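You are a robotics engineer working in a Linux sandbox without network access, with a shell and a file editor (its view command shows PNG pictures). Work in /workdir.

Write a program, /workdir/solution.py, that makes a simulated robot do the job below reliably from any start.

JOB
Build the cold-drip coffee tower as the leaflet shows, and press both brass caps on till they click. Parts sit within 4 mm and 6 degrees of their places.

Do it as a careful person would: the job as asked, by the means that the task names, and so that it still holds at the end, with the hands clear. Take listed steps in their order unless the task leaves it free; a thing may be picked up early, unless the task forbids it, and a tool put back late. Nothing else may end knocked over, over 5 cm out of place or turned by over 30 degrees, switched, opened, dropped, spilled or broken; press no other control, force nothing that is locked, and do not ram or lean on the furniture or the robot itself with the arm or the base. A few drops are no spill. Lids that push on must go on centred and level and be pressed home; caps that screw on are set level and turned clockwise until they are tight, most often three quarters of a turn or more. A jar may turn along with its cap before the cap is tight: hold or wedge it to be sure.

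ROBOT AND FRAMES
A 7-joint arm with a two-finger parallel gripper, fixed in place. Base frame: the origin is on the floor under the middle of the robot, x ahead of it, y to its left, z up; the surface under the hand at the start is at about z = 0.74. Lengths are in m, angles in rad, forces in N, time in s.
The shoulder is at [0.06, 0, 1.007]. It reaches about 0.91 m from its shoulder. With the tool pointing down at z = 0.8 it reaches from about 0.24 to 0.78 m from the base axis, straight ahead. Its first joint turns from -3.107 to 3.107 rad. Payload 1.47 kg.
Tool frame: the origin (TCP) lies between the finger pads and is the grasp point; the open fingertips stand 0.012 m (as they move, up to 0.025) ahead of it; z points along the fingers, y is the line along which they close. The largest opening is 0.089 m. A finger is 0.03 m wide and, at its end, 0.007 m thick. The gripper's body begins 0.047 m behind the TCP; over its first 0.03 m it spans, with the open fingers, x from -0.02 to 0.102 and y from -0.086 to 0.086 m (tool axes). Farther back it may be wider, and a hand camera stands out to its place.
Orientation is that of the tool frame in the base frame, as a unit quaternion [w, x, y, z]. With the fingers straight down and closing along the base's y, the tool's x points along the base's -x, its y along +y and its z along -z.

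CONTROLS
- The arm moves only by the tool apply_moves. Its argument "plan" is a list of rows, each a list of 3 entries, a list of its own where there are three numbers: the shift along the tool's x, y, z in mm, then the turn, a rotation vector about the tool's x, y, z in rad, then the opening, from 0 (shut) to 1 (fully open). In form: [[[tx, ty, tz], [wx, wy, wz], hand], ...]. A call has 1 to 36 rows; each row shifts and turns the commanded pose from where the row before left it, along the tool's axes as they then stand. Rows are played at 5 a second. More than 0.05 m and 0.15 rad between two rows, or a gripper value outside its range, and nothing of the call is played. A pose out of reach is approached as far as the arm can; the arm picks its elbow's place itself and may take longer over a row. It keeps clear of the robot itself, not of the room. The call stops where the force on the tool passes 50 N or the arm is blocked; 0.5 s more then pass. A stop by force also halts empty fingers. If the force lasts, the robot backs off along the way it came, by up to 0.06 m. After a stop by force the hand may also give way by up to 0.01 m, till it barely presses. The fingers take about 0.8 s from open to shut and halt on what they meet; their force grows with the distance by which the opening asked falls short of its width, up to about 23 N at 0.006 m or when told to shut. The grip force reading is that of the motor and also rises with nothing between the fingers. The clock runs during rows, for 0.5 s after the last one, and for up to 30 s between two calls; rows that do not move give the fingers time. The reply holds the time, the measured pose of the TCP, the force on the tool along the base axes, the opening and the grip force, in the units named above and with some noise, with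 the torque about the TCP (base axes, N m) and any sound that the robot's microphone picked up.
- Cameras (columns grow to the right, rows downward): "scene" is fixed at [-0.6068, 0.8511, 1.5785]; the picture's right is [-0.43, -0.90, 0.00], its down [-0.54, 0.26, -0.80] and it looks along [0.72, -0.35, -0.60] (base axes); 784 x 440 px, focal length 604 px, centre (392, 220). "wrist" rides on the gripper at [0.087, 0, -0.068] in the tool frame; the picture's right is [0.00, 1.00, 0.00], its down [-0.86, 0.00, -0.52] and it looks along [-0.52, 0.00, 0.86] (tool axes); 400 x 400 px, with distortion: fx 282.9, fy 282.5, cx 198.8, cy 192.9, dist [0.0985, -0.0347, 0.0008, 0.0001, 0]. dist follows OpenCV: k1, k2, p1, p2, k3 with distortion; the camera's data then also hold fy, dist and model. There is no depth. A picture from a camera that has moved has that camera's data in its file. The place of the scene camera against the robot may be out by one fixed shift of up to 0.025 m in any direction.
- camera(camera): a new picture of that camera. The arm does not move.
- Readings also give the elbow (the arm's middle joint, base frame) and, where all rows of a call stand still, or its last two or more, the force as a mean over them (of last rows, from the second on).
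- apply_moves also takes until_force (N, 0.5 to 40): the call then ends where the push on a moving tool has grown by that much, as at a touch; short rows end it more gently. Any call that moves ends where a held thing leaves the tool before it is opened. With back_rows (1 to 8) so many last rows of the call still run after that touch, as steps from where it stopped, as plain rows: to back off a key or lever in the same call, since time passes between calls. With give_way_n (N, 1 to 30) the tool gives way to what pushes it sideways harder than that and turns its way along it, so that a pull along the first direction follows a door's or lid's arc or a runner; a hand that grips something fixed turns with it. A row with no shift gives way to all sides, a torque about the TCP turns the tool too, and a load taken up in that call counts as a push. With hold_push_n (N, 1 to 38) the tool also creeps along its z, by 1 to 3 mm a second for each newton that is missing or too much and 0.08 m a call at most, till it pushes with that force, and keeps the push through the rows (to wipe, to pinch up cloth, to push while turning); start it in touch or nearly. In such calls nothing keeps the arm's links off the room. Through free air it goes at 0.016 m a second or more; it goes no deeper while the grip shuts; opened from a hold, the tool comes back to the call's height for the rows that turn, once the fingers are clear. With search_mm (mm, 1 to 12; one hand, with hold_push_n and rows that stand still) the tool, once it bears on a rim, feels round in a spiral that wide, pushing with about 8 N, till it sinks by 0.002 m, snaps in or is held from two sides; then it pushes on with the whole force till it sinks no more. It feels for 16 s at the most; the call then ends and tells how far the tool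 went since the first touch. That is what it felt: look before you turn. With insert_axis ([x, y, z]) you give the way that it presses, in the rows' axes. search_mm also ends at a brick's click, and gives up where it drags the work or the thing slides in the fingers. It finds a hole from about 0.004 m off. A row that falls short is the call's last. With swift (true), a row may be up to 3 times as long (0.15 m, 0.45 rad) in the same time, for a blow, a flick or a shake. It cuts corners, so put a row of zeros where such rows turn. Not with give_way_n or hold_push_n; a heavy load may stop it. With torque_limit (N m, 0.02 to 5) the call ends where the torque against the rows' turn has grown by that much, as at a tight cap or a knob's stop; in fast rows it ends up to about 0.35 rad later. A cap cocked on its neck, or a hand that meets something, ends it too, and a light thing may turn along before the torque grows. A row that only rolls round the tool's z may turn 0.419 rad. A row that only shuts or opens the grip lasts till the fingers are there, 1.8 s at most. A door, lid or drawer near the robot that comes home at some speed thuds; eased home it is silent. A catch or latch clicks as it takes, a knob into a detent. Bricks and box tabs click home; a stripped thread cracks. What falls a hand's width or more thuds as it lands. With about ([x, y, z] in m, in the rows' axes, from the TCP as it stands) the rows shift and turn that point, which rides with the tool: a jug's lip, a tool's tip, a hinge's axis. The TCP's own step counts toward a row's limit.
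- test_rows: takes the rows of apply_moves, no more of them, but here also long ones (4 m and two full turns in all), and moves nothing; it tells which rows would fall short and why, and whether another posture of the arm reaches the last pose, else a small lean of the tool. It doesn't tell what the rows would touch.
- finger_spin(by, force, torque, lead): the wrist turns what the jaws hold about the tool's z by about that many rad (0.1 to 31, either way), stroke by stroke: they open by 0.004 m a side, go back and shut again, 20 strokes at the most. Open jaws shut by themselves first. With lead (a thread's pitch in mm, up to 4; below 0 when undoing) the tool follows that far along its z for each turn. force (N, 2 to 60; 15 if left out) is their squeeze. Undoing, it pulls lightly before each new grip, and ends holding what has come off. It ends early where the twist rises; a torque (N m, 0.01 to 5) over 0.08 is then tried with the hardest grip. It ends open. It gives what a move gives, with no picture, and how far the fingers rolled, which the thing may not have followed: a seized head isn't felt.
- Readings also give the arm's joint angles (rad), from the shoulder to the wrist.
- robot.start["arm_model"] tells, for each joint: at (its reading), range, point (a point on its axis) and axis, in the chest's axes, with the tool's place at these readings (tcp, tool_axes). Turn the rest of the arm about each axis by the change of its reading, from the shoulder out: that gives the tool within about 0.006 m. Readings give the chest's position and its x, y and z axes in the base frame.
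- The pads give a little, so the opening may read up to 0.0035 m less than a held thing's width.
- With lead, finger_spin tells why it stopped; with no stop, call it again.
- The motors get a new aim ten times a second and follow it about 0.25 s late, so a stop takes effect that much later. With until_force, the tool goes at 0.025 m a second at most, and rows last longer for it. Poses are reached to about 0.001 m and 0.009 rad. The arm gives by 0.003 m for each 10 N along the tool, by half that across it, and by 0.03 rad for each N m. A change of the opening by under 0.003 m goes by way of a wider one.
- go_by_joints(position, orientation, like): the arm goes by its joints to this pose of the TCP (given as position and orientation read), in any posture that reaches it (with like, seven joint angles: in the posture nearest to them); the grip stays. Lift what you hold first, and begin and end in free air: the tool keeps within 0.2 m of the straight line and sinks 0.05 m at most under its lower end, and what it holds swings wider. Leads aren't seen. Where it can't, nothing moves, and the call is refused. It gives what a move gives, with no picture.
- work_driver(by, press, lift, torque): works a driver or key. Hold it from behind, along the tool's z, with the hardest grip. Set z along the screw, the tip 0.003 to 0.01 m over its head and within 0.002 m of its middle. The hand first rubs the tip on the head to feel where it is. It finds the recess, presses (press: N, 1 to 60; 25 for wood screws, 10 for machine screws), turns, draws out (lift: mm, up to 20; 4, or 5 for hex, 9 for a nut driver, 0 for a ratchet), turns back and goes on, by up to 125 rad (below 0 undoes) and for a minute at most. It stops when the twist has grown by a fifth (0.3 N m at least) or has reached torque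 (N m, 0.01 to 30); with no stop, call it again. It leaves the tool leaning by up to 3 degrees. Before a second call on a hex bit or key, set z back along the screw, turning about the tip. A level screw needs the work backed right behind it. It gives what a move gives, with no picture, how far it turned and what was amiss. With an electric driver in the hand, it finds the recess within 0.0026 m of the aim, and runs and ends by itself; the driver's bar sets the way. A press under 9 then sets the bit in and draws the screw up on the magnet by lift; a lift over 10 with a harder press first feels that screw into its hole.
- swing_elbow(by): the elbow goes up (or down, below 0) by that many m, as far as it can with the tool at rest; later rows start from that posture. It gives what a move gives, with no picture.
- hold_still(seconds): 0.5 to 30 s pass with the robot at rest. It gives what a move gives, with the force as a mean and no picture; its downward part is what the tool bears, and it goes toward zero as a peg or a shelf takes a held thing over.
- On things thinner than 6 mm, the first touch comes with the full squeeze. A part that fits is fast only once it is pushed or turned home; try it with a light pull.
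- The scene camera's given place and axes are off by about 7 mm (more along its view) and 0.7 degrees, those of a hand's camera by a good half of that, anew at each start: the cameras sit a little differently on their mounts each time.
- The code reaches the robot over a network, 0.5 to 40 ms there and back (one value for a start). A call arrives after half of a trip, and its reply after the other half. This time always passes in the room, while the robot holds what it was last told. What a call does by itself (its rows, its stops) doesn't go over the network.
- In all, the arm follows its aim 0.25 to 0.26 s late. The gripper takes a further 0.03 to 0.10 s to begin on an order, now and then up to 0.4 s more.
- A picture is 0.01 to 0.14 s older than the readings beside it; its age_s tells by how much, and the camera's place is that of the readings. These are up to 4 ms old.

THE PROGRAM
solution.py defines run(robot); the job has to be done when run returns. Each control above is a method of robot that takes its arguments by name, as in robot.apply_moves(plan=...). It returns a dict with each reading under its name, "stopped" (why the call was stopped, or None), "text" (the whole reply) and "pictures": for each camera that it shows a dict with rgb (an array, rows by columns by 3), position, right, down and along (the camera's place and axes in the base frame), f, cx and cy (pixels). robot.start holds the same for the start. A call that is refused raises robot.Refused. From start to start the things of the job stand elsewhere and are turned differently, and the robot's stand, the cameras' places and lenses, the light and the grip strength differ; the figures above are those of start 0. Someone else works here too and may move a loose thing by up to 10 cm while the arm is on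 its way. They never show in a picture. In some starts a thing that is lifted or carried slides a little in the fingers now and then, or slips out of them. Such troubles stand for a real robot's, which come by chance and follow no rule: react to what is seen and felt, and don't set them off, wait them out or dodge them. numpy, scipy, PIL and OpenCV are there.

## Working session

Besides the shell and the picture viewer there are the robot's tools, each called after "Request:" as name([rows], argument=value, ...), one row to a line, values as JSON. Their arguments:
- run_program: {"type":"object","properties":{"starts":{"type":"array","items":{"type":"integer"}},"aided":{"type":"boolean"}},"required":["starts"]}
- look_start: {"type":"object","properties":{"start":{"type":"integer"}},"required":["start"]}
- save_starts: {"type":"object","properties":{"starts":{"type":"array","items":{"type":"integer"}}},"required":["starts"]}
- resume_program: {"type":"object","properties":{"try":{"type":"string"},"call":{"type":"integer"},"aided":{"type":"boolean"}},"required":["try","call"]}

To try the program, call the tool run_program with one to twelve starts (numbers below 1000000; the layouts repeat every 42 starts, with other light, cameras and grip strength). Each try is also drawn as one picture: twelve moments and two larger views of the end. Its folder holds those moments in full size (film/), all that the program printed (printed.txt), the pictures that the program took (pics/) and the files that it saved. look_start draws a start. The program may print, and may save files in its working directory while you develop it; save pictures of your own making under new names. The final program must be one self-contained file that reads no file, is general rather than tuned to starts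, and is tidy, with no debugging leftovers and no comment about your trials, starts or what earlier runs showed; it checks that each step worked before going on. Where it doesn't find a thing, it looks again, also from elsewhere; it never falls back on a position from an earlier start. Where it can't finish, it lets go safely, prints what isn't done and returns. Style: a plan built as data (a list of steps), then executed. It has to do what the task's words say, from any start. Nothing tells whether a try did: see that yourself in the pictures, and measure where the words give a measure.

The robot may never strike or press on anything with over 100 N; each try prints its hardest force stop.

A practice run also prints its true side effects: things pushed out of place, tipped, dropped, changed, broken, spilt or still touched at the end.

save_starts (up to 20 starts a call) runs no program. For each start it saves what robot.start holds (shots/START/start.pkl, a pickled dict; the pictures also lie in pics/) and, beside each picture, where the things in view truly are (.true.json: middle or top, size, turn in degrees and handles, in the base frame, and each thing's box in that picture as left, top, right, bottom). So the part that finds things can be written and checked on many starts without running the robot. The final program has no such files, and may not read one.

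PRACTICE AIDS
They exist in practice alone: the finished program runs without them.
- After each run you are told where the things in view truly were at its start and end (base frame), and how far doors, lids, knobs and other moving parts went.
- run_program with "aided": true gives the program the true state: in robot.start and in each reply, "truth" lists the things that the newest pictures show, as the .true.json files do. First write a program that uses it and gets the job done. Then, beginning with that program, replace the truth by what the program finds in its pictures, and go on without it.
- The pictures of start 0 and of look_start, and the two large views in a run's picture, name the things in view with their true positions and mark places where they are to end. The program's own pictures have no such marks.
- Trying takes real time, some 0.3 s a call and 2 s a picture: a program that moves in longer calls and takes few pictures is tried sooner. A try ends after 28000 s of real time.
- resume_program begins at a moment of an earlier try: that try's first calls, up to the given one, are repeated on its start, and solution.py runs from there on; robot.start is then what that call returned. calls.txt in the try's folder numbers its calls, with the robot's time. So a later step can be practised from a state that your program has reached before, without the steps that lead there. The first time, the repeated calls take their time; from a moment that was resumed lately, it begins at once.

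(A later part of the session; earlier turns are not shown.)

View /workdir/v/a.png

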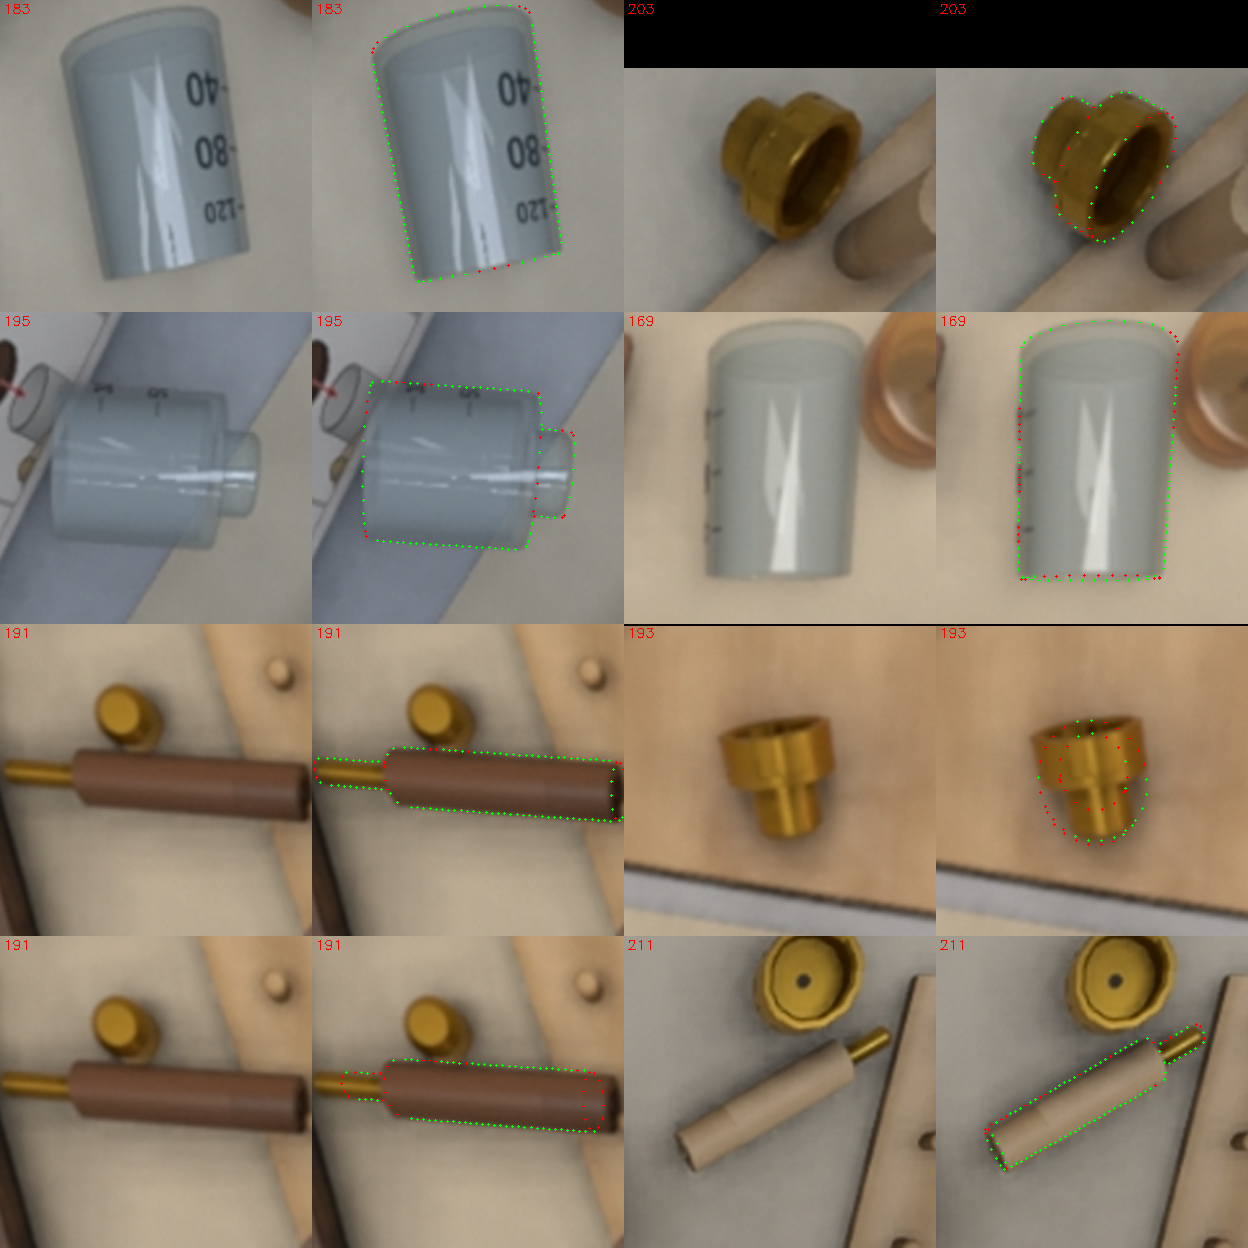

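```bash
cd /workdir && wc -l src/*.py dev/*.py && cat mk.sh && cat src/a_data.py
```

```text
   322 src/a_data.py
   404 src/b_vision.py
   253 src/c_room.py
    74 src/d_arm.py
   143 src/e_bench.py
   380 src/f_build.py
    38 dev/ba.py
    51 dev/cal.py
    17 dev/cover.py
    26 dev/dropall.py
    23 dev/ld.py
    81 dev/lib0.py
    39 dev/rims.py
    13 dev/slides.py
     9 dev/surv.py
    31 dev/tfallen.py
    16 dev/tints.py
    32 dev/tplan.py
    17 dev/tsurvey.py
    89 dev/vis0.py
    90 dev/wrap.py
  2148 total
#!/bin/bash
# mk.sh [final]
cd /workdir; cat src/*.py > solution.py; [ "$1" = final ] || cat dev/wrap.py >> solution.py; python -c "import ast;ast.parse(open('solution.py').read())" && wc -l solution.py
"""Builds the cold-drip coffee tower in the order of its leaflet.

Things are found by fitting their outlines to the wrist camera's pictures; the
same fit calibrates that camera. Each part is looked at before it is gripped,
in the hand before it is seated, and on the tower after it is let go.
"""
import copy
import itertools
from collections import Counter
from dataclasses import dataclass, replace
from functools import cache, cached_property
from operator import itemgetter
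from typing import NamedTuple

import cv2
import numpy as np
from scipy.spatial import ConvexHull
from scipy.spatial.transform import Rotation

MM = 0.001
UP = np.array([0.0, 0.0, 1.0])
TABLE = 0.7414
PIN = 66 * MM
COST = itemgetter(0)


# ---------------------------------------------------------------- the plan

class Step(NamedTuple):
    action: str    # "fit" a loose part, or "press" a fitted one home
    part: str
    side: int      # 0 on the tower's axis, -1 or 1 on one of its two pins
    on: str        # the part that centres it
    height: float  # of the part's foot over the base's foot, mm
    travel: float  # from the first possible touch down to the seat, mm


PLAN = [
    Step("fit", "beaker", 0, "base", 18, 6),
    Step("fit", "dark post", 1, "base", 24, 22),
    Step("fit", "dark post", -1, "base", 24, 22),
    Step("fit", "dark shelf", 0, "dark post", 112, 32),
    Step("fit", "grounds cup", 0, "dark shelf", 106, 18),
    Step("fit", "mesh filter", 0, "grounds cup", 129, 31),
    Step("fit", "drip ring", 0, "grounds cup", 154, 6),
    Step("fit", "pale post", 1, "dark post", 124, 20),
    Step("fit", "pale post", -1, "dark post", 124, 20),
    Step("fit", "pale shelf", 0, "pale post", 204, 22),
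    Step("fit", "brass cap", 1, "pale post", 216, 10),
    Step("press", "brass cap", 1, "pale post", 216, 10),
    Step("fit", "brass cap", -1, "pale post", 216, 10),
    Step("press", "brass cap", -1, "pale post", 216, 10),
    Step("fit", "dripper", 0, "pale shelf", 196, 20),
    Step("fit", "water flask", 0, "dripper", 220, 12),
    Step("fit", "flask lid", 0, "water flask", 288, 6),
]


class Trouble(Exception):
    """Something did not work; the message says what."""


# ---------------------------------------------------------------- geometry

def turn(x=0.0, y=0.0, z=0.0):
    """The rotation matrix of a rotation vector."""
    return cv2.Rodrigues(np.array([x, y, z], float))[0]


def rotvec(matrix):
    return Rotation.from_matrix(matrix).as_rotvec()


def wrap(angle):
    return (angle + np.pi) % (2 * np.pi) - np.pi


def length(vectors):
    return np.sqrt(np.einsum("...i,...i", vectors, vectors))


def unit(vectors):
    return vectors / (length(vectors)[..., None] + 1e-12)


def circle(radius, height, count):
    angles = np.arange(count) * 2 * np.pi / count
    return np.c_[radius * np.cos(angles), radius * np.sin(angles), np.full(count, height)]


def disc(centre, radius, step):
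    """A level grid of points around centre."""
    ticks = np.arange(-round(radius / step), round(radius / step) + 1) * step
    x, y = np.meshgrid(ticks, ticks)
    inside = np.hypot(x, y) <= radius + step / 2
    return centre + np.c_[x[inside], y[inside], np.zeros(inside.sum())]


class Pose(NamedTuple):
    p: np.ndarray
    R: np.ndarray

    def __matmul__(self, other):
        return Pose(self.p + self.R @ other.p, self.R @ other.R)

    def inverse(self):
        return Pose(-self.p @ self.R, self.R.T)

    def outward(self, points):
        return np.asarray(points) @ self.R.T + self.p

    def inward(self, points):
        return (points - self.p) @ self.R

    def shifted(self, by):
        return Pose(self.p + by, self.R)

    def raised(self, by):
        return self.shifted(UP * by)

    @property
    def yaw(self):
        return np.arctan2(self.R[1, 0], self.R[0, 0])

    @property
    def tilt(self):
        return np.arccos(np.clip(self.R[2, 2], -1, 1))


# ---------------------------------------------------------------- the kit

class Hold(NamedTuple):
    """Where the pads go on an upright part, in mm."""
    width: float
    tip: float    # height of the fingertips
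    floor: float  # no corner of a finger may go lower
    top: float    # where the gripped face ends


@dataclass(eq=False)
class Shape:
    """A thing's form in mm, with the origin under the middle of its foot."""
    drums: tuple = ()   # upright cylinders: x, radius, low, high
    rims: tuple = ()    # round edges that show: x, radius, height
    boxes: tuple = ()   # y, half length, half width, height
    lines: tuple = ()   # other straight edges that show: start, end
    bore: float = 0     # inner radius of a see-through vessel
    rest: float = 0     # how high over the table it is kept
    count: int = 1
    hold: Hold = None
    swatch: tuple = ()  # radius and height of a circle that shows its colour
    tint: tuple = ()    # that colour against the mat's: log red/green, blue/green, green
    matt: bool = False  # as bright from every side
    spacing: float = 2.5  # of the outline's points along the rims

    @property
    def is_round(self):
        return not self.boxes and not self.lines

    @cached_property
    def height(self):
        return MM * max([drum[3] for drum in self.drums] + [box[3] for box in self.boxes] + [0])

    @cached_property
    def radius(self):
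        return MM * max([drum[1] for drum in self.drums] + [box[2] for box in self.boxes] + [0])

    @cached_property
    def outline(self):
        """Rows of point, tangent and bulge; a drum's side lies by its bulge off the axis."""
        rows = []

        def add_line(start, end, bulge=0.0, gap=2.5):
            start, span = np.array(start, float), np.subtract(end, start)
            count = max(1, int(length(span) / gap))
            rows.extend([*(start + span * (i + 0.5) / count) * MM, *unit(span), bulge * MM] for i in range(count))

        for x, radius, height in self.rims:
            for point in circle(radius, height, int(6.25 * max(8, radius) / self.spacing)):
                rows.append([*(point + [x, 0, 0]) * MM, -point[1] / radius, point[0] / radius, 0, 0])
        for (x, radius, low, high), side in itertools.product(self.drums, (-1, 1)):
            if high - low > 8:
                add_line([x, 0, low + 2], [x, 0, high - 2], side * radius)
        for y, dx, dy, height in self.boxes:
            corners = [[a * dx, y + b * dy, height] for a, b in ((1, 1), (-1, 1), (-1, -1), (1, -1))]
            for i in range(4):
                add_line(corners[i - 1], corners[i])
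        for start, end in self.lines:
            add_line(start, end, gap=12)
        return np.array(rows)

    @cached_property
    def hull(self):
        """Points all over its outside."""
        points = [circle(radius, height, 12) + [x, 0, 0] for x, radius, *ends in self.drums for height in ends]
        for y, dx, dy, height in self.boxes:
            points.append(list(itertools.product(np.linspace(-dx, dx, 11), (y - dy, y, y + dy), (0, height))))
        return np.vstack(points) * MM

    @cached_property
    def toppled(self):
        """As it looks when it is not upright: its outside alone."""
        ends = {height: (0, radius - 0.3, height) for _, radius, *ends in sorted(self.drums) for height in ends}
        return replace(self, rims=tuple(ends.values()), bore=0, matt=False, spacing=5) if self.is_round else self

    @cached_property
    def attitudes(self):
        """The ways in which a round part can lie: its tilt, and the height of its middle."""
        profile = np.array([(side * radius, height) for _, radius, *ends in self.drums
                            for height in ends for side in (-1, 1)]) * MM - [0, self.height / 2]
        hull = ConvexHull(profile)
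        return sorted((np.arctan2(abs(out), -up), -offset)
                      for (out, up, offset), face in zip(hull.equations, profile[hull.simplices])
                      if out > -1e-9 and np.clip(0, *np.sort(face @ [-up, out])) ** 2 < (0.1 * self.height) ** 2)

    def outline_from(self, eyes):
        """The rows of the outline that show from any of these places."""
        hidden = np.all([self.hides(self.outline[:, :3], eye) for eye in eyes], 0)
        return self.outline[~hidden | (self.outline[:, 6] != 0) | bool(self.bore)]

    def hides(self, points, eye):
        """Which points (in this shape's frame) lie behind it as seen from the eye."""
        start = points / MM
        ray = eye / MM - start
        ray[np.abs(ray) < 1e-9] = 1e-9
        skin = 0.3

        def slab(axis, low, high):
            ends = (np.array([[low + skin], [high - skin]]) - start[:, axis]) / ray[:, axis]
            return np.clip(np.sort(ends, axis=0), 0, 1)

        hidden = np.zeros(len(points), bool)
        for x, radius, low, high in self.drums:
            enter, leave = slab(2, low, high)
            off, way = start[:, :2] - [x, 0], ray[:, :2]
            nearest = np.clip(-(off * way).sum(1) / (way * way).sum(1), enter, leave)
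            hidden |= (enter < leave) & (length(off + nearest[:, None] * way) < radius - skin)
        for y, dx, dy, height in self.boxes:
            slabs = np.array([slab(0, -dx, dx), slab(1, y - dy, y + dy), slab(2, 0, height)])
            hidden |= slabs[:, 0].max(0) < slabs[:, 1].min(0)
        return hidden


def post_shape(body, total, tint):
    return Shape(drums=((0, 11, 0, body), (0, 5, body, total)), rims=((0, 11, body), (0, 11, 0.8), (0, 3.1, total)),
                 rest=8, count=2, hold=Hold(22, body - 26, 0, body), swatch=(3, body - 25), tint=tint, matt=True)


def shelf_shape(hole, tint):
    return Shape(boxes=((0, 82, 28, 12),), rims=((0, hole, 12), (-66, 6, 12), (66, 6, 12)), rest=12,
                 hold=Hold(56, 2, 1.5, 12), swatch=((hole + 28) / 2, 12), tint=tint, matt=True)


LEAFLET_SLOPE = np.radians(60)


def leaflet_shape():
    def spot(x, y):
        return x, y * np.cos(LEAFLET_SLOPE), 4 + y * np.sin(LEAFLET_SLOPE)

    return Shape(lines=(*((spot(-200, y), spot(200, y)) for y in (0, 8, 94, 182, 270, 300)),
                        *((spot(x, 8), spot(x, 270)) for x in (-210, -201, -121, -40.5, 40.5, 121, 201, 210))))


SHAPES = {
    "base": Shape(boxes=((0, 95, 55, 24),), drums=((-66, 5, 24, 46), (66, 5, 24, 46)),
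                  rims=((0, 29.25, 24),)),
    "rack": Shape(boxes=((-45, 80, 5, 12), (45, 80, 5, 12), (0, 5, 40, 10))),
    "peg board": Shape(boxes=((0, 95, 24, 8),)),
    "leaflet": leaflet_shape(),
    "beaker": Shape(drums=((0, 28, 0, 78),), rims=((0, 27.9, 78), (0, 25.4, 78.2), (0, 26.2, 0)), bore=25.5,
                    hold=Hold(56, 54, 0, 78), swatch=(12, 30), tint=(-0.1, 0.12, -0.15)),
    "dark post": post_shape(88, 120, tint=(0.2, -0.12, -1.0)),
    "pale post": post_shape(80, 102, tint=(0.15, -0.19, -0.42)),
    "dark shelf": shelf_shape(21, tint=(0.18, -0.04, -0.6)),
    "pale shelf": shelf_shape(14, tint=(0.1, -0.15, 0.0)),
    "grounds cup": Shape(drums=((0, 28, 18, 54), (0, 20, 0, 18)), bore=25.5,
                         rims=((0, 28, 54), (0, 25.4, 54.2), (0, 25.2, 23.5), (0, 20, 18), (0, 3, 23)),
                         hold=Hold(56, 30, 21, 54), swatch=(14, 28), tint=(0.19, -0.27, -0.42)),
    "mesh filter": Shape(drums=((0, 23.4, 0, 2.6), (0, 3, 2.6, 19), (0, 6.5, 19, 30)),
                         rims=((0, 23.4, 2.6), (0, 6.4, 19)),
                         hold=Hold(13, 19, 4, 29), swatch=(16, 2), tint=(-0.06, 0.14, -0.17)),
    "drip ring": Shape(drums=((0, 28, 6, 16), (0, 24, 0, 6)), rims=((0, 27.8, 16), (0, 18, 16.3), (0, 28, 6)),
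                       hold=Hold(56, 7.5, 6.5, 16), swatch=(23, 16), tint=(-0.06, 0.14, -0.95)),
    "brass cap": Shape(drums=((0, 11, 0, 12.6), (0, 7, 12.6, 17)), rims=((0, 11, 0.4), (0, 11, 12.6), (0, 7, 17)),
                       count=2, hold=Hold(22, 3.5, 2.5, 12.6), swatch=(5, 8), tint=(0.19, -0.87, -0.25)),
    "dripper": Shape(drums=((0, 20.8, 20, 36), (0, 12.3, 0, 20)),
                     rims=((0, 20.7, 36), (0, 17.7, 36.2), (0, 20.8, 20)),
                     hold=Hold(41.5, 23, 22, 36), swatch=(12, 28), tint=(0.19, -0.9, -0.3)),
    "water flask": Shape(drums=((0, 29, 14, 74), (0, 16, 0, 14)), bore=26.5,
                         rims=((0, 29, 74), (0, 26.5, 74.2), (0, 26.3, 19.3), (0, 16, 14), (0, 3, 19)),
                         hold=Hold(58, 50, 15, 74), swatch=(12, 35), tint=(-0.09, 0.1, -0.15)),
    "flask lid": Shape(drums=((0, 29, 6, 12), (0, 9, 12, 28), (0, 25, 0, 6)),
                       rims=((0, 29, 12.2), (0, 28.9, 6.6), (0, 9, 26.2), (0, 9, 13.4), (0, 7, 28)),
                       hold=Hold(18, 16, 15, 26), swatch=(20, 12), tint=(0.155, -0.01, -0.6)),
}
PARTS = [name for name, shape in SHAPES.items() if shape.hold]


@dataclass(eq=False)
class Thing:
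    name: str
    pose: Pose
    score: float = 0.0

    @property
    def is_upright(self):
        return self.pose.R[2, 2] > 0.88

    @property
    def shape(self):
        return SHAPES[self.name] if self.is_upright else SHAPES[self.name].toppled

    @property
    def middle(self):
        return self.pose.outward(UP * self.shape.height / 2)

    def outline_in(self, frame):
        pose, rows = frame.inverse() @ self.pose, self.shape.outline
        return np.c_[pose.outward(rows[:, :3]), rows[:, 3:6] @ pose.R.T, rows[:, 6]]
```

```bash
cd /workdir && cat src/b_vision.py
```

```text
# ---------------------------------------------------------------- seeing

OPEN = 0.089
FOUND = 0.38  # share of an outline that must meet edges for the thing to count as seen
GONE = 0.2    # with less than this share it is not there


def tip_depth(opening):
    """How far the fingertips stand ahead of the TCP; they swing on 55 mm links."""
    return np.sqrt(0.055 ** 2 - (opening / 2 - 0.009) ** 2) - 0.030


class Mount:
    """The wrist camera's pose in the tool frame, and its true focal length over the given one."""

    def __init__(self):
        axes = np.array([[0, 1, 0], [-0.856, 0, -0.517], [-0.517, 0, 0.856]])
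        self.pose = Pose(np.array([0.0866, 0, -0.0682]), unit(axes).T)
        self.zoom = 1.0


class View:
    """A wrist picture, with the tool's pose and opening when it was taken."""

    def __init__(self, picture, tool, opening, mount):
        self.tool, self.opening, self.mount = tool, opening, mount
        self.given_focal = picture["f"], picture.get("fy", picture["f"])
        self.centre = float(picture["cx"]), float(picture["cy"])
        self.dist = [float(k) for k in picture.get("dist", [0] * 5)]
        self.image = cv2.GaussianBlur(picture["rgb"].astype(np.float32), (0, 0), 0.6)
        self.image *= 160 / max(np.percentile(self.image, 85), 40)
        self.aim()

    def aim(self):
        """Places the camera by its mount and maps the edges that the fingers leave free."""
        self.camera = self.tool @ self.mount.pose
        self.focal = [float(focal * self.mount.zoom) for focal in self.given_focal]
        dx, dy = (cv2.Sobel(self.image, -1, *order, scale=1 / 8) for order in ((1, 0), (0, 1)))
        xx, xy, yy = (cv2.GaussianBlur(square.sum(2), (0, 0), 0.7) for square in (dx * dx, dx * dy, dy * dy))
        strength = xx + yy + 20
        self.field = np.dstack([(yy - xx) / strength, -2 * xy / strength, np.ones_like(xx)])
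        self.free = np.pad(np.ones_like(xx[3:-3, 3:-3], np.uint8), 3)
        section = ((0, 0), (0.008, 0), (0, 0.06), (0.03, 0.06))
        finger = np.array([[x, self.opening / 2 + out, tip_depth(self.opening) - back]
                           for x in (-0.016, 0.016) for out, back in section])
        self.blank(self.tool.outward(finger * [1, side, 1]) for side in (-1, 1))

    def distort(self, x, y):
        k1, k2, p1, p2, k3 = self.dist
        r2 = np.minimum(x * x + y * y, 1.5)
        gain = 1 + r2 * (k1 + r2 * (k2 + r2 * k3)) + 2 * (p1 * y + p2 * x)
        return np.stack([(x * gain + p2 * r2) * self.focal[0] + self.centre[0],
                         (y * gain + p1 * r2) * self.focal[1] + self.centre[1]], -1)

    def project(self, points):
        local = self.camera.inward(points)
        flat = np.clip(local[..., :2] / np.maximum(local[..., 2:], 1e-3), -5, 5)
        return self.distort(flat[..., 0], flat[..., 1])

    def shows(self, points):
        return sample(self.free, self.project(points)[None], cv2.INTER_NEAREST)[0] > 0

    def blank(self, solids):
        """Leaves out the parts of the picture that convex solids cover; each is given by points."""
        free = np.ones_like(self.free)
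        for points in solids:
            if (self.camera.inward(points)[:, 2] > 0).all():
                cv2.fillConvexPoly(free, cv2.convexHull(self.project(points).round().astype(np.int32)), 0)
        self.keep(cv2.erode(free, np.ones((5, 5))))

    def keep(self, mask):
        self.free = self.free & mask
        self.field = self.field * self.free[..., None]

    def without(self, things):
        view = copy.copy(self)
        view.blank(thing.pose.outward(thing.shape.hull) for thing in things if thing.shape.height)
        return view

    def since(self, earlier):
        """This view without what an earlier one from the same place shows too."""
        pixels = np.dstack(np.indices(self.free.shape)[::-1])
        rays = np.dstack([(pixels - self.centre) / self.focal, np.ones(self.free.shape)]) @ self.camera.R.T
        points = self.camera.p + rays * (TABLE - self.camera.p[2]) / np.minimum(rays[..., 2:], -0.1)
        old_pixels = np.clip(pixels + earlier.project(points) - self.project(points), 0, pixels[-1, -1])
        new, old = (np.log(cv2.GaussianBlur(image, (0, 0), 1.5) + 20)
                    for image in (self.image, sample(earlier.image, old_pixels)))
        old += np.median(new - old, (0, 1))
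        change = np.maximum(new - cv2.dilate(old, np.ones((5, 5))), cv2.erode(old, np.ones((5, 5))) - new)
        changed = cv2.erode(np.uint8(change.max(2) > 0.035) & self.free, np.ones((3, 3)))
        view = copy.copy(self)
        view.keep(cv2.dilate(changed, np.ones((21, 21))))
        return view


def sample(image, pixels, how=cv2.INTER_LINEAR):
    return cv2.remap(image, np.asarray(pixels, np.float32), None, how)


def unhidden(view, points, others):
    seen = view.shows(points)
    for other in others:
        if seen.any() and not other.shape.bore:
            seen &= ~other.shape.hides(other.pose.inward(points), other.pose.inward(view.camera.p))
    return seen


class Edges(NamedTuple):
    points: np.ndarray  # the outline's points in sight
    slopes: np.ndarray  # how many pixels each moves across the outline per metre of shift
    gaps: np.ndarray    # pixels from each to the picture's edge; nan where there is none


def match_edges(view, thing, others, reach):
    """Looks for the picture's edge within reach pixels of each outline point."""
    shape, pose, eye = thing.shape, thing.pose, view.camera.p
    points, tangents = pose.outward(shape.outline[:, :3]), shape.outline[:, 3:6] @ pose.R.T
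    points = points + shape.outline[:, 6:] * grazing(tangents, eye - points, shape.outline[:, 6:])
    seen = unhidden(view, points, [other for other in others if other is not thing])
    if not shape.bore:
        seen &= ~shape.hides(pose.inward(points), pose.inward(eye))
    seen &= length(np.cross(tangents, unit(eye - points))) > 0.15
    if not seen.any():
        return Edges(np.zeros((0, 3)), np.zeros((0, 3)), np.zeros(0))
    points, tangents = points[seen], tangents[seen]
    pixels = view.project(points)
    rates = (view.project(points[:, None] + 1e-5 * np.eye(3)) - pixels[:, None]) / 1e-5
    along = unit(np.einsum("ni,nij->nj", tangents, rates))
    across = along[:, ::-1] * [-1, 1]
    offsets = np.arange(-reach - 1, reach + 1.1, 0.5)
    line = pixels[:, None] + across[:, None] * offsets[:, None]
    before, on, after = (sample(view.image, line + k * along[:, None], cv2.INTER_CUBIC) for k in (-1, 0, 1))
    profile = (before + on + after) / 3
    contrast = length(profile[:, 2:] - profile[:, :-2])
    left, peak, right = contrast[:, :-2], contrast[:, 1:-1], contrast[:, 2:]
    askew = length(after - before)[:, 2:-2] / 2
    offsets = offsets[2:-2]
    is_edge = (peak >= left) & (peak > right) & (peak > 3.5) & (askew < 0.5 * peak)
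    merit = is_edge * np.sqrt(peak) * np.exp(-0.5 * (offsets / (0.6 * reach)) ** 2)
    best = np.arange(len(points)), merit.argmax(1)
    bend = np.minimum(left[best] - 2 * peak[best] + right[best], -1e-6)
    gaps = offsets[best[1]] + 0.25 * (left[best] - right[best]) / bend
    return Edges(points, np.einsum("nij,nj->ni", rates, across), np.where(is_edge[best], gaps, np.nan))


def grazing(axes, to_eye, bulge):
    """From a drum's axis toward the line where the sight grazes it, per unit of bulge."""
    aside = np.cross(axes, to_eye)
    near = np.clip(bulge / (length(aside)[:, None] + 1e-9), -1, 1)
    return unit(aside) * np.sqrt(1 - near ** 2) + np.cross(unit(aside), axes) * near


def outline_match(views, thing, others=()):
    """The share of the outline in sight that lies on edges, and the share that is in sight."""
    edges = [match_edges(view, thing, others, 1.5) for view in views]
    hits = sum((np.abs(e.gaps) < np.maximum(0.7, 0.5 * MM * length(e.slopes))).sum() for e in edges)
    seen = sum(len(e.gaps) for e in edges)
    return hits / (seen + 8), seen / len(thing.shape.outline)


def edge_equations(edges, pivot, axes, reach):
    """Weighted rows (shift, turn about the pivot, both along axes) and gaps for least squares."""
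    met = ~np.isnan(edges.gaps)
    slopes, gaps = edges.slopes[met], edges.gaps[met]
    weights = 1 / np.sqrt(1 + (gaps / (0.3 * reach)) ** 2)
    rows = np.c_[slopes @ axes, np.cross(edges.points[met] - pivot, slopes) @ axes]
    return rows * weights[:, None], gaps * weights


def nudged(pose, change, pivot, axes):
    rotation = turn(*axes @ change[3:])
    return Pose(pivot + axes @ change[:3] + rotation @ (pose.p - pivot), rotation @ pose.R)


def fit(views, group, slack, others=(), reaches=(4, 3, 2, 1.5), axes=np.eye(3), pivot=None):
    """Moves the group of things as one body onto the edges; slack is the likely error (mm, degrees)."""
    stiffness = 1 / np.maximum(np.r_[np.multiply(slack[:3], MM), np.radians(slack[3:])], 1e-6) ** 2
    pivot = group[0].middle if pivot is None else pivot
    total = np.zeros(6)
    for reach in reaches:
        pairs = [edge_equations(match_edges(view, thing, others, reach), pivot, axes, reach)
                 for view in views for thing in group]
        rows, gaps = (np.concatenate(column) for column in zip(*pairs))
        change = np.linalg.solve(rows.T @ rows + np.diag(stiffness), rows.T @ gaps - stiffness * total)
        total += change
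        for thing in group:
            thing.pose = nudged(thing.pose, change, pivot, axes)


def calibrate(views, things, reaches, zoom_slack=1e-5):
    """Fits the camera's mount together with the things' places; the first thing lies flat on the table."""
    mount = views[0].mount
    slack = np.r_[zoom_slack, np.tile([0.005] * 3 + [0.02] * 3, 1 + len(things))]
    slack[9:12] = 1e-6
    things[0].pose = Pose(np.r_[things[0].pose.p[:2], TABLE], turn(z=things[0].pose.yaw))
    for reach in reaches:
        normal, right = np.diag(slack ** -2.0), np.zeros(len(slack))
        for view, (i, thing) in itertools.product(views, enumerate(things)):
            edges = match_edges(view, thing, things, reach)
            own, gaps = edge_equations(edges, thing.middle, np.eye(3), reach)
            depths = view.camera.inward(edges.points[~np.isnan(edges.gaps)])[:, 2]
            rows = np.c_[-depths * (own[:, :3] @ view.camera.R[:, 2]),
                         -edge_equations(edges, view.camera.p, view.tool.R, reach)[0], own]
            index = np.r_[0:7, 6 * i + 7:6 * i + 13]
            normal[np.ix_(index, index)] += rows.T @ rows
            right[index] += rows.T @ gaps
        zoom, *changes = np.linalg.solve(normal, right)
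        changes = np.reshape(changes, (-1, 6))
        mount.zoom *= 1 + zoom
        mount.pose = nudged(mount.pose, changes[0], mount.pose.p, np.eye(3))
        for thing, change in zip(things, changes[1:]):
            thing.pose = nudged(thing.pose, change, thing.middle, np.eye(3))
        for view in views:
            view.aim()


def agreement(views, outline, places, rotations):
    """How well the outline runs along edges, for each place and each rotation."""
    total = np.zeros((2, len(places), len(rotations)))
    batch = max(1, min(30000, 100000 // (len(rotations) * len(outline))))
    for view in views:
        to_camera = np.swapaxes(rotations, 1, 2) @ view.camera.R
        points, tangents = (np.moveaxis(part @ to_camera, -1, 0).astype(np.float32)
                            for part in (outline[:, :3], outline[:, 3:6]))
        bulge = outline[:, 6].astype(np.float32)
        origins = view.camera.inward(places).astype(np.float32)
        near = np.flatnonzero(np.abs(origins[:, :2]).max(1) < 0.7 * origins[:, 2] + np.abs(points).max())
        for first in range(0, len(near), batch):
            chunk = near[first:first + batch]
            x, y, z = origins[chunk].T[..., None, None] + points[:, None]
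            z = np.maximum(z, 0.02)
            x, y = x / z, y / z
            dx, dy = tangents[0] - x * tangents[2], tangents[1] - y * tangents[2]
            squared = dx * dx + dy * dy + 1e-6
            aside = bulge / z * np.sqrt(squared + (x * dy - y * dx) ** 2) / squared
            pixels = view.distort(x - dy * aside, y + dx * aside)
            field = sample(view.field, pixels.reshape(len(chunk), -1, 2)).reshape(*x.shape, 3)
            along = (field[..., 0] * (dx * dx - dy * dy) + field[..., 1] * 2 * dx * dy) / squared
            total[:, chunk] += along.sum(-1), field[..., 2].sum(-1)
    return total[0] / (total[1] + 0.7 * len(outline))


def thinned(rows, count):
    return rows[np.linspace(0, len(rows) - 1, min(count, len(rows))).astype(int)]


def best_poses(views, outline, places, rotations, count=1, apart=0.012):
    """The poses, no two at the same place, where the outline agrees best with the edges."""
    rotations = np.array(rotations)
    scores = np.hstack([agreement(views, outline, places, rotations[first:first + 100])
                        for first in range(0, len(rotations), 100)])
    best, poses = scores.max(1), []
    while len(poses) < count and best.max() > -1:
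        i = best.argmax()
        poses.append(Pose(places[i], rotations[scores[i].argmax()]))
        best[length(places[:, :2] - places[i, :2]) < apart] = -1
    return poses


def log_tint(views, points, others=()):
    """The median colour at the points as log red/green, blue/green and green; None if out of sight."""
    colours = np.vstack([sample(view.image, view.project(points)[None])[0][unhidden(view, points, others)]
                         for view in views])
    if not len(colours):
        return None
    red, green, blue = np.log(colours + 4).T
    return np.median([red - green, blue - green, green], axis=1)


def rate(views, thing, mat_tint, others=()):
    """Scores a thing by its outline, and lower the more its colour is off."""
    thing.score, _ = outline_match(views, thing, others)
    if mat_tint is not None and thing.shape.tint:
        points = thing.pose.outward(circle(*thing.shape.swatch, 12) * MM)
        tint = log_tint(views, points, [other for other in others if other is not thing])
        if tint is not None:
            known = np.array(thing.shape.tint)
            spread = [0.08, 0.12, 0.18 if thing.shape.matt else 0.5] + np.abs(known) * [0.3, 0.4, 0.15]
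            off = np.abs(tint - mat_tint - known) / spread
            thing.score /= 1 + max(0.0, off.max() - 1) ** 2
    return thing


def spins(step, span=2 * np.pi):
    return [turn(z=angle) for angle in np.arange(0, span - 1e-6, step)]


def rest_slack(thing):
    """How far a thing's pose on the table may differ from a rough guess."""
    if thing.name == "base":
        return 10, 10, 2, 0, 0, 5
    return (5, 5, 1, 1, 1, 0) if thing.shape.is_round else (5, 5, 4, 5, 5, 5)


def plate_poses(views, shape, centre, radius):
    """Likely poses of a plate: first where its middle hole may be, then how it may lie around that."""
    outline = thinned(shape.outline, 60)
    hole = thinned(shape.outline[length(shape.outline[:, :2]) < 0.9 * shape.radius], 20)
    rests, tilts = [(0, [np.eye(3)])], [np.eye(3)]
    if shape.rest:
        rests += [(6, tilts[:]), (12, tilts[:]), (8, [turn(*0.28 * axis) for axis in circle(1, 0, 6)])]
        tilts += [turn(x=a) for a in (-0.32, -0.2, 0.2, 0.32)] + [turn(y=a) for a in (-0.14, -0.08, 0.08, 0.14)]
    middle = UP * shape.height
    hole, outline = (rows - np.r_[middle, 0, 0, 0, 0] for rows in (hole, outline))
    places = [pose.p for rest, rotations in rests
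              for pose in best_poses(views, hole, disc(centre + middle + UP * rest * MM, radius, 3 * MM), rotations, 30)]
    poses = []
    rotations = [spin @ tilt for spin in spins(np.radians(3), np.pi) for tilt in tilts]
    for rough in best_poses(views, outline, np.array(places), rotations, 4):
        nearby = rough.p + np.array(list(itertools.product((-2, 0, 2), repeat=3))) * MM
        rotations = [turn(z=rough.yaw + angle) @ tilt for angle in np.radians(np.arange(-4, 5)) for tilt in tilts]
        pose = best_poses(views, outline, nearby, rotations)[0]
        poses.append(pose.shifted(-pose.R @ middle))
    return poses


def find_upright(views, name, centre, radius, mat_tint, others=()):
    """Likely places of an upright thing around centre, which lies on the table; best first."""
    shape = SHAPES[name]
    if shape.is_round:
        places = disc(centre + UP * shape.rest * MM, radius, 3 * MM)
        poses = best_poses(views, thinned(shape.outline_from([UP * 0.4]), 36), places, [np.eye(3)], 8)
    else:
        poses = plate_poses(views, shape, centre, radius)
    things = [Thing(name, pose) for pose in poses]
    for thing in things:
        fit(views, [thing], rest_slack(thing), reaches=(3, 2, 1.5) if shape.is_round else (5, 4, 3, 2, 1.5))
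        rate(views, thing, mat_tint, others)
    return sorted(things, key=lambda thing: -thing.score)


def find_fallen(views, clues, name, floors, mat_tint, others):
    """Likely poses of a round part that lies, leans or stands on or a little above floors (centre, radius)."""
    shape = SHAPES[name].toppled
    middle = UP * shape.height / 2
    step = min(0.2, 0.008 / shape.height)
    found = []
    for tilt, height in shape.attitudes:
        outline = thinned(shape.outline_from([middle + 0.4 * turn(y=tilt + off)[2] for off in (-0.5, 0.5)]), 50) - np.r_[middle, 0, 0, 0, 0]
        rotations = [spin @ turn(y=tilt) for spin in spins(step if np.sin(tilt) > 0.1 else 2 * np.pi)]
        for view, (centre, radius) in itertools.product(clues, floors):
            bare = view.without(other for other in others if other.middle[2] > centre[2])
            for rough in best_poses([bare], outline, disc(centre + UP * height, radius, 4 * MM), rotations, 2):
                ray = view.camera.p - rough.p
                places = np.vstack([disc(rough.p + ray * rise / ray[2], 2 * MM, 2 * MM)
                                    for rise in np.arange(-3, 30, 3) * MM])
                leans = [rough.R @ turn(x=a * step / 2, y=b * step) for a in range(-2, 3) for b in range(-4, 5)]
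                pose = best_poses(views, outline, places, leans)[0]
                found.append((-agreement(views, outline, pose.p[None], pose.R[None]).item(), pose))
    things = [Thing(name, pose.shifted(-pose.R @ middle)) for _, pose in sorted(found, key=COST)[:16]]
    for thing in things:
        fit(views, [thing], (5, 5, 5, 10, 10, 10), others)
        rate(views, thing, mat_tint, others)
    return sorted(things, key=lambda thing: -thing.score)


def find_nearby(views, thing, shifts, turns, others, slack=(1, 1, 1, 2, 2, 2)):
    """The thing at the best of the given shifts and turns from where it was taken to be."""
    shape, pose = thing.shape, thing.pose
    outline = shape.outline_from([pose.inward(view.camera.p) for view in views])
    middle = UP * shape.height / 2
    poses = best_poses(views, thinned(outline, 80) - np.r_[middle, 0, 0, 0, 0], thing.middle + shifts,
                       [rotation @ pose.R for rotation in turns], 3, 0.003)
    things = [Thing(thing.name, pose.shifted(-pose.R @ middle)) for pose in poses]
    others = [other for other in others if other is not thing]
    for option in things:
        fit(views, [option], slack, others, (3, 2, 1.5))
        rate(views, option, None, others)
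    return max(things, key=lambda option: option.score)


def find_stand(views, name, parts, others):
    """The best place, near the parts that are kept on it, of a stand."""
    views = [view.without(others) for view in views]
    places = np.vstack([disc(np.r_[part.pose.p[:2], TABLE], 0.07, 4 * MM) for part in parts])
    poses = best_poses(views, thinned(SHAPES[name].outline, 50), places, spins(np.radians(4), np.pi), 4)
    things = [Thing(name, pose) for pose in poses]
    for thing in things:
        fit(views, [thing], (10, 10, 0, 0, 0, 5), others, (4, 3, 2))
        rate(views, thing, None, others)
    return max(things, key=lambda thing: thing.score)


def find_leaflet(views, base, heading):
    """The leaflet behind the base: its level lines give yaw and distance, the others its side."""
    outline = SHAPES["leaflet"].outline
    level = outline[(outline[:, 3] > 0.9) & (np.abs(outline[:, 0]) < 0.12)]
    things = []
    for yaw in heading - np.pi / 2 + np.radians(np.arange(-50, 50)):
        axes = turn(z=yaw)
        pose = best_poses(views, level, base.p + np.outer(np.arange(0.04, 0.45, 0.002), axes[:, 1]), [axes])[0]
        places = pose.p + np.outer(np.arange(-0.3, 0.3, 0.003), axes[:, 0])
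        scores = agreement(views, outline[::3], places, axes[None])[:, 0]
        things.append(Thing("leaflet", Pose(places[scores.argmax()], axes), scores.max()))
    leaflet = max(things, key=lambda thing: thing.score)
    fit(views, [leaflet], (10, 10, 0, 0, 0, 3))
    return rate(views, leaflet, None)


def overlap(one, other):
    """Whether two things claim the same spot."""
    return length(one.middle[:2] - other.middle[:2]) < 0.75 * (one.shape.radius + other.shape.radius)
```

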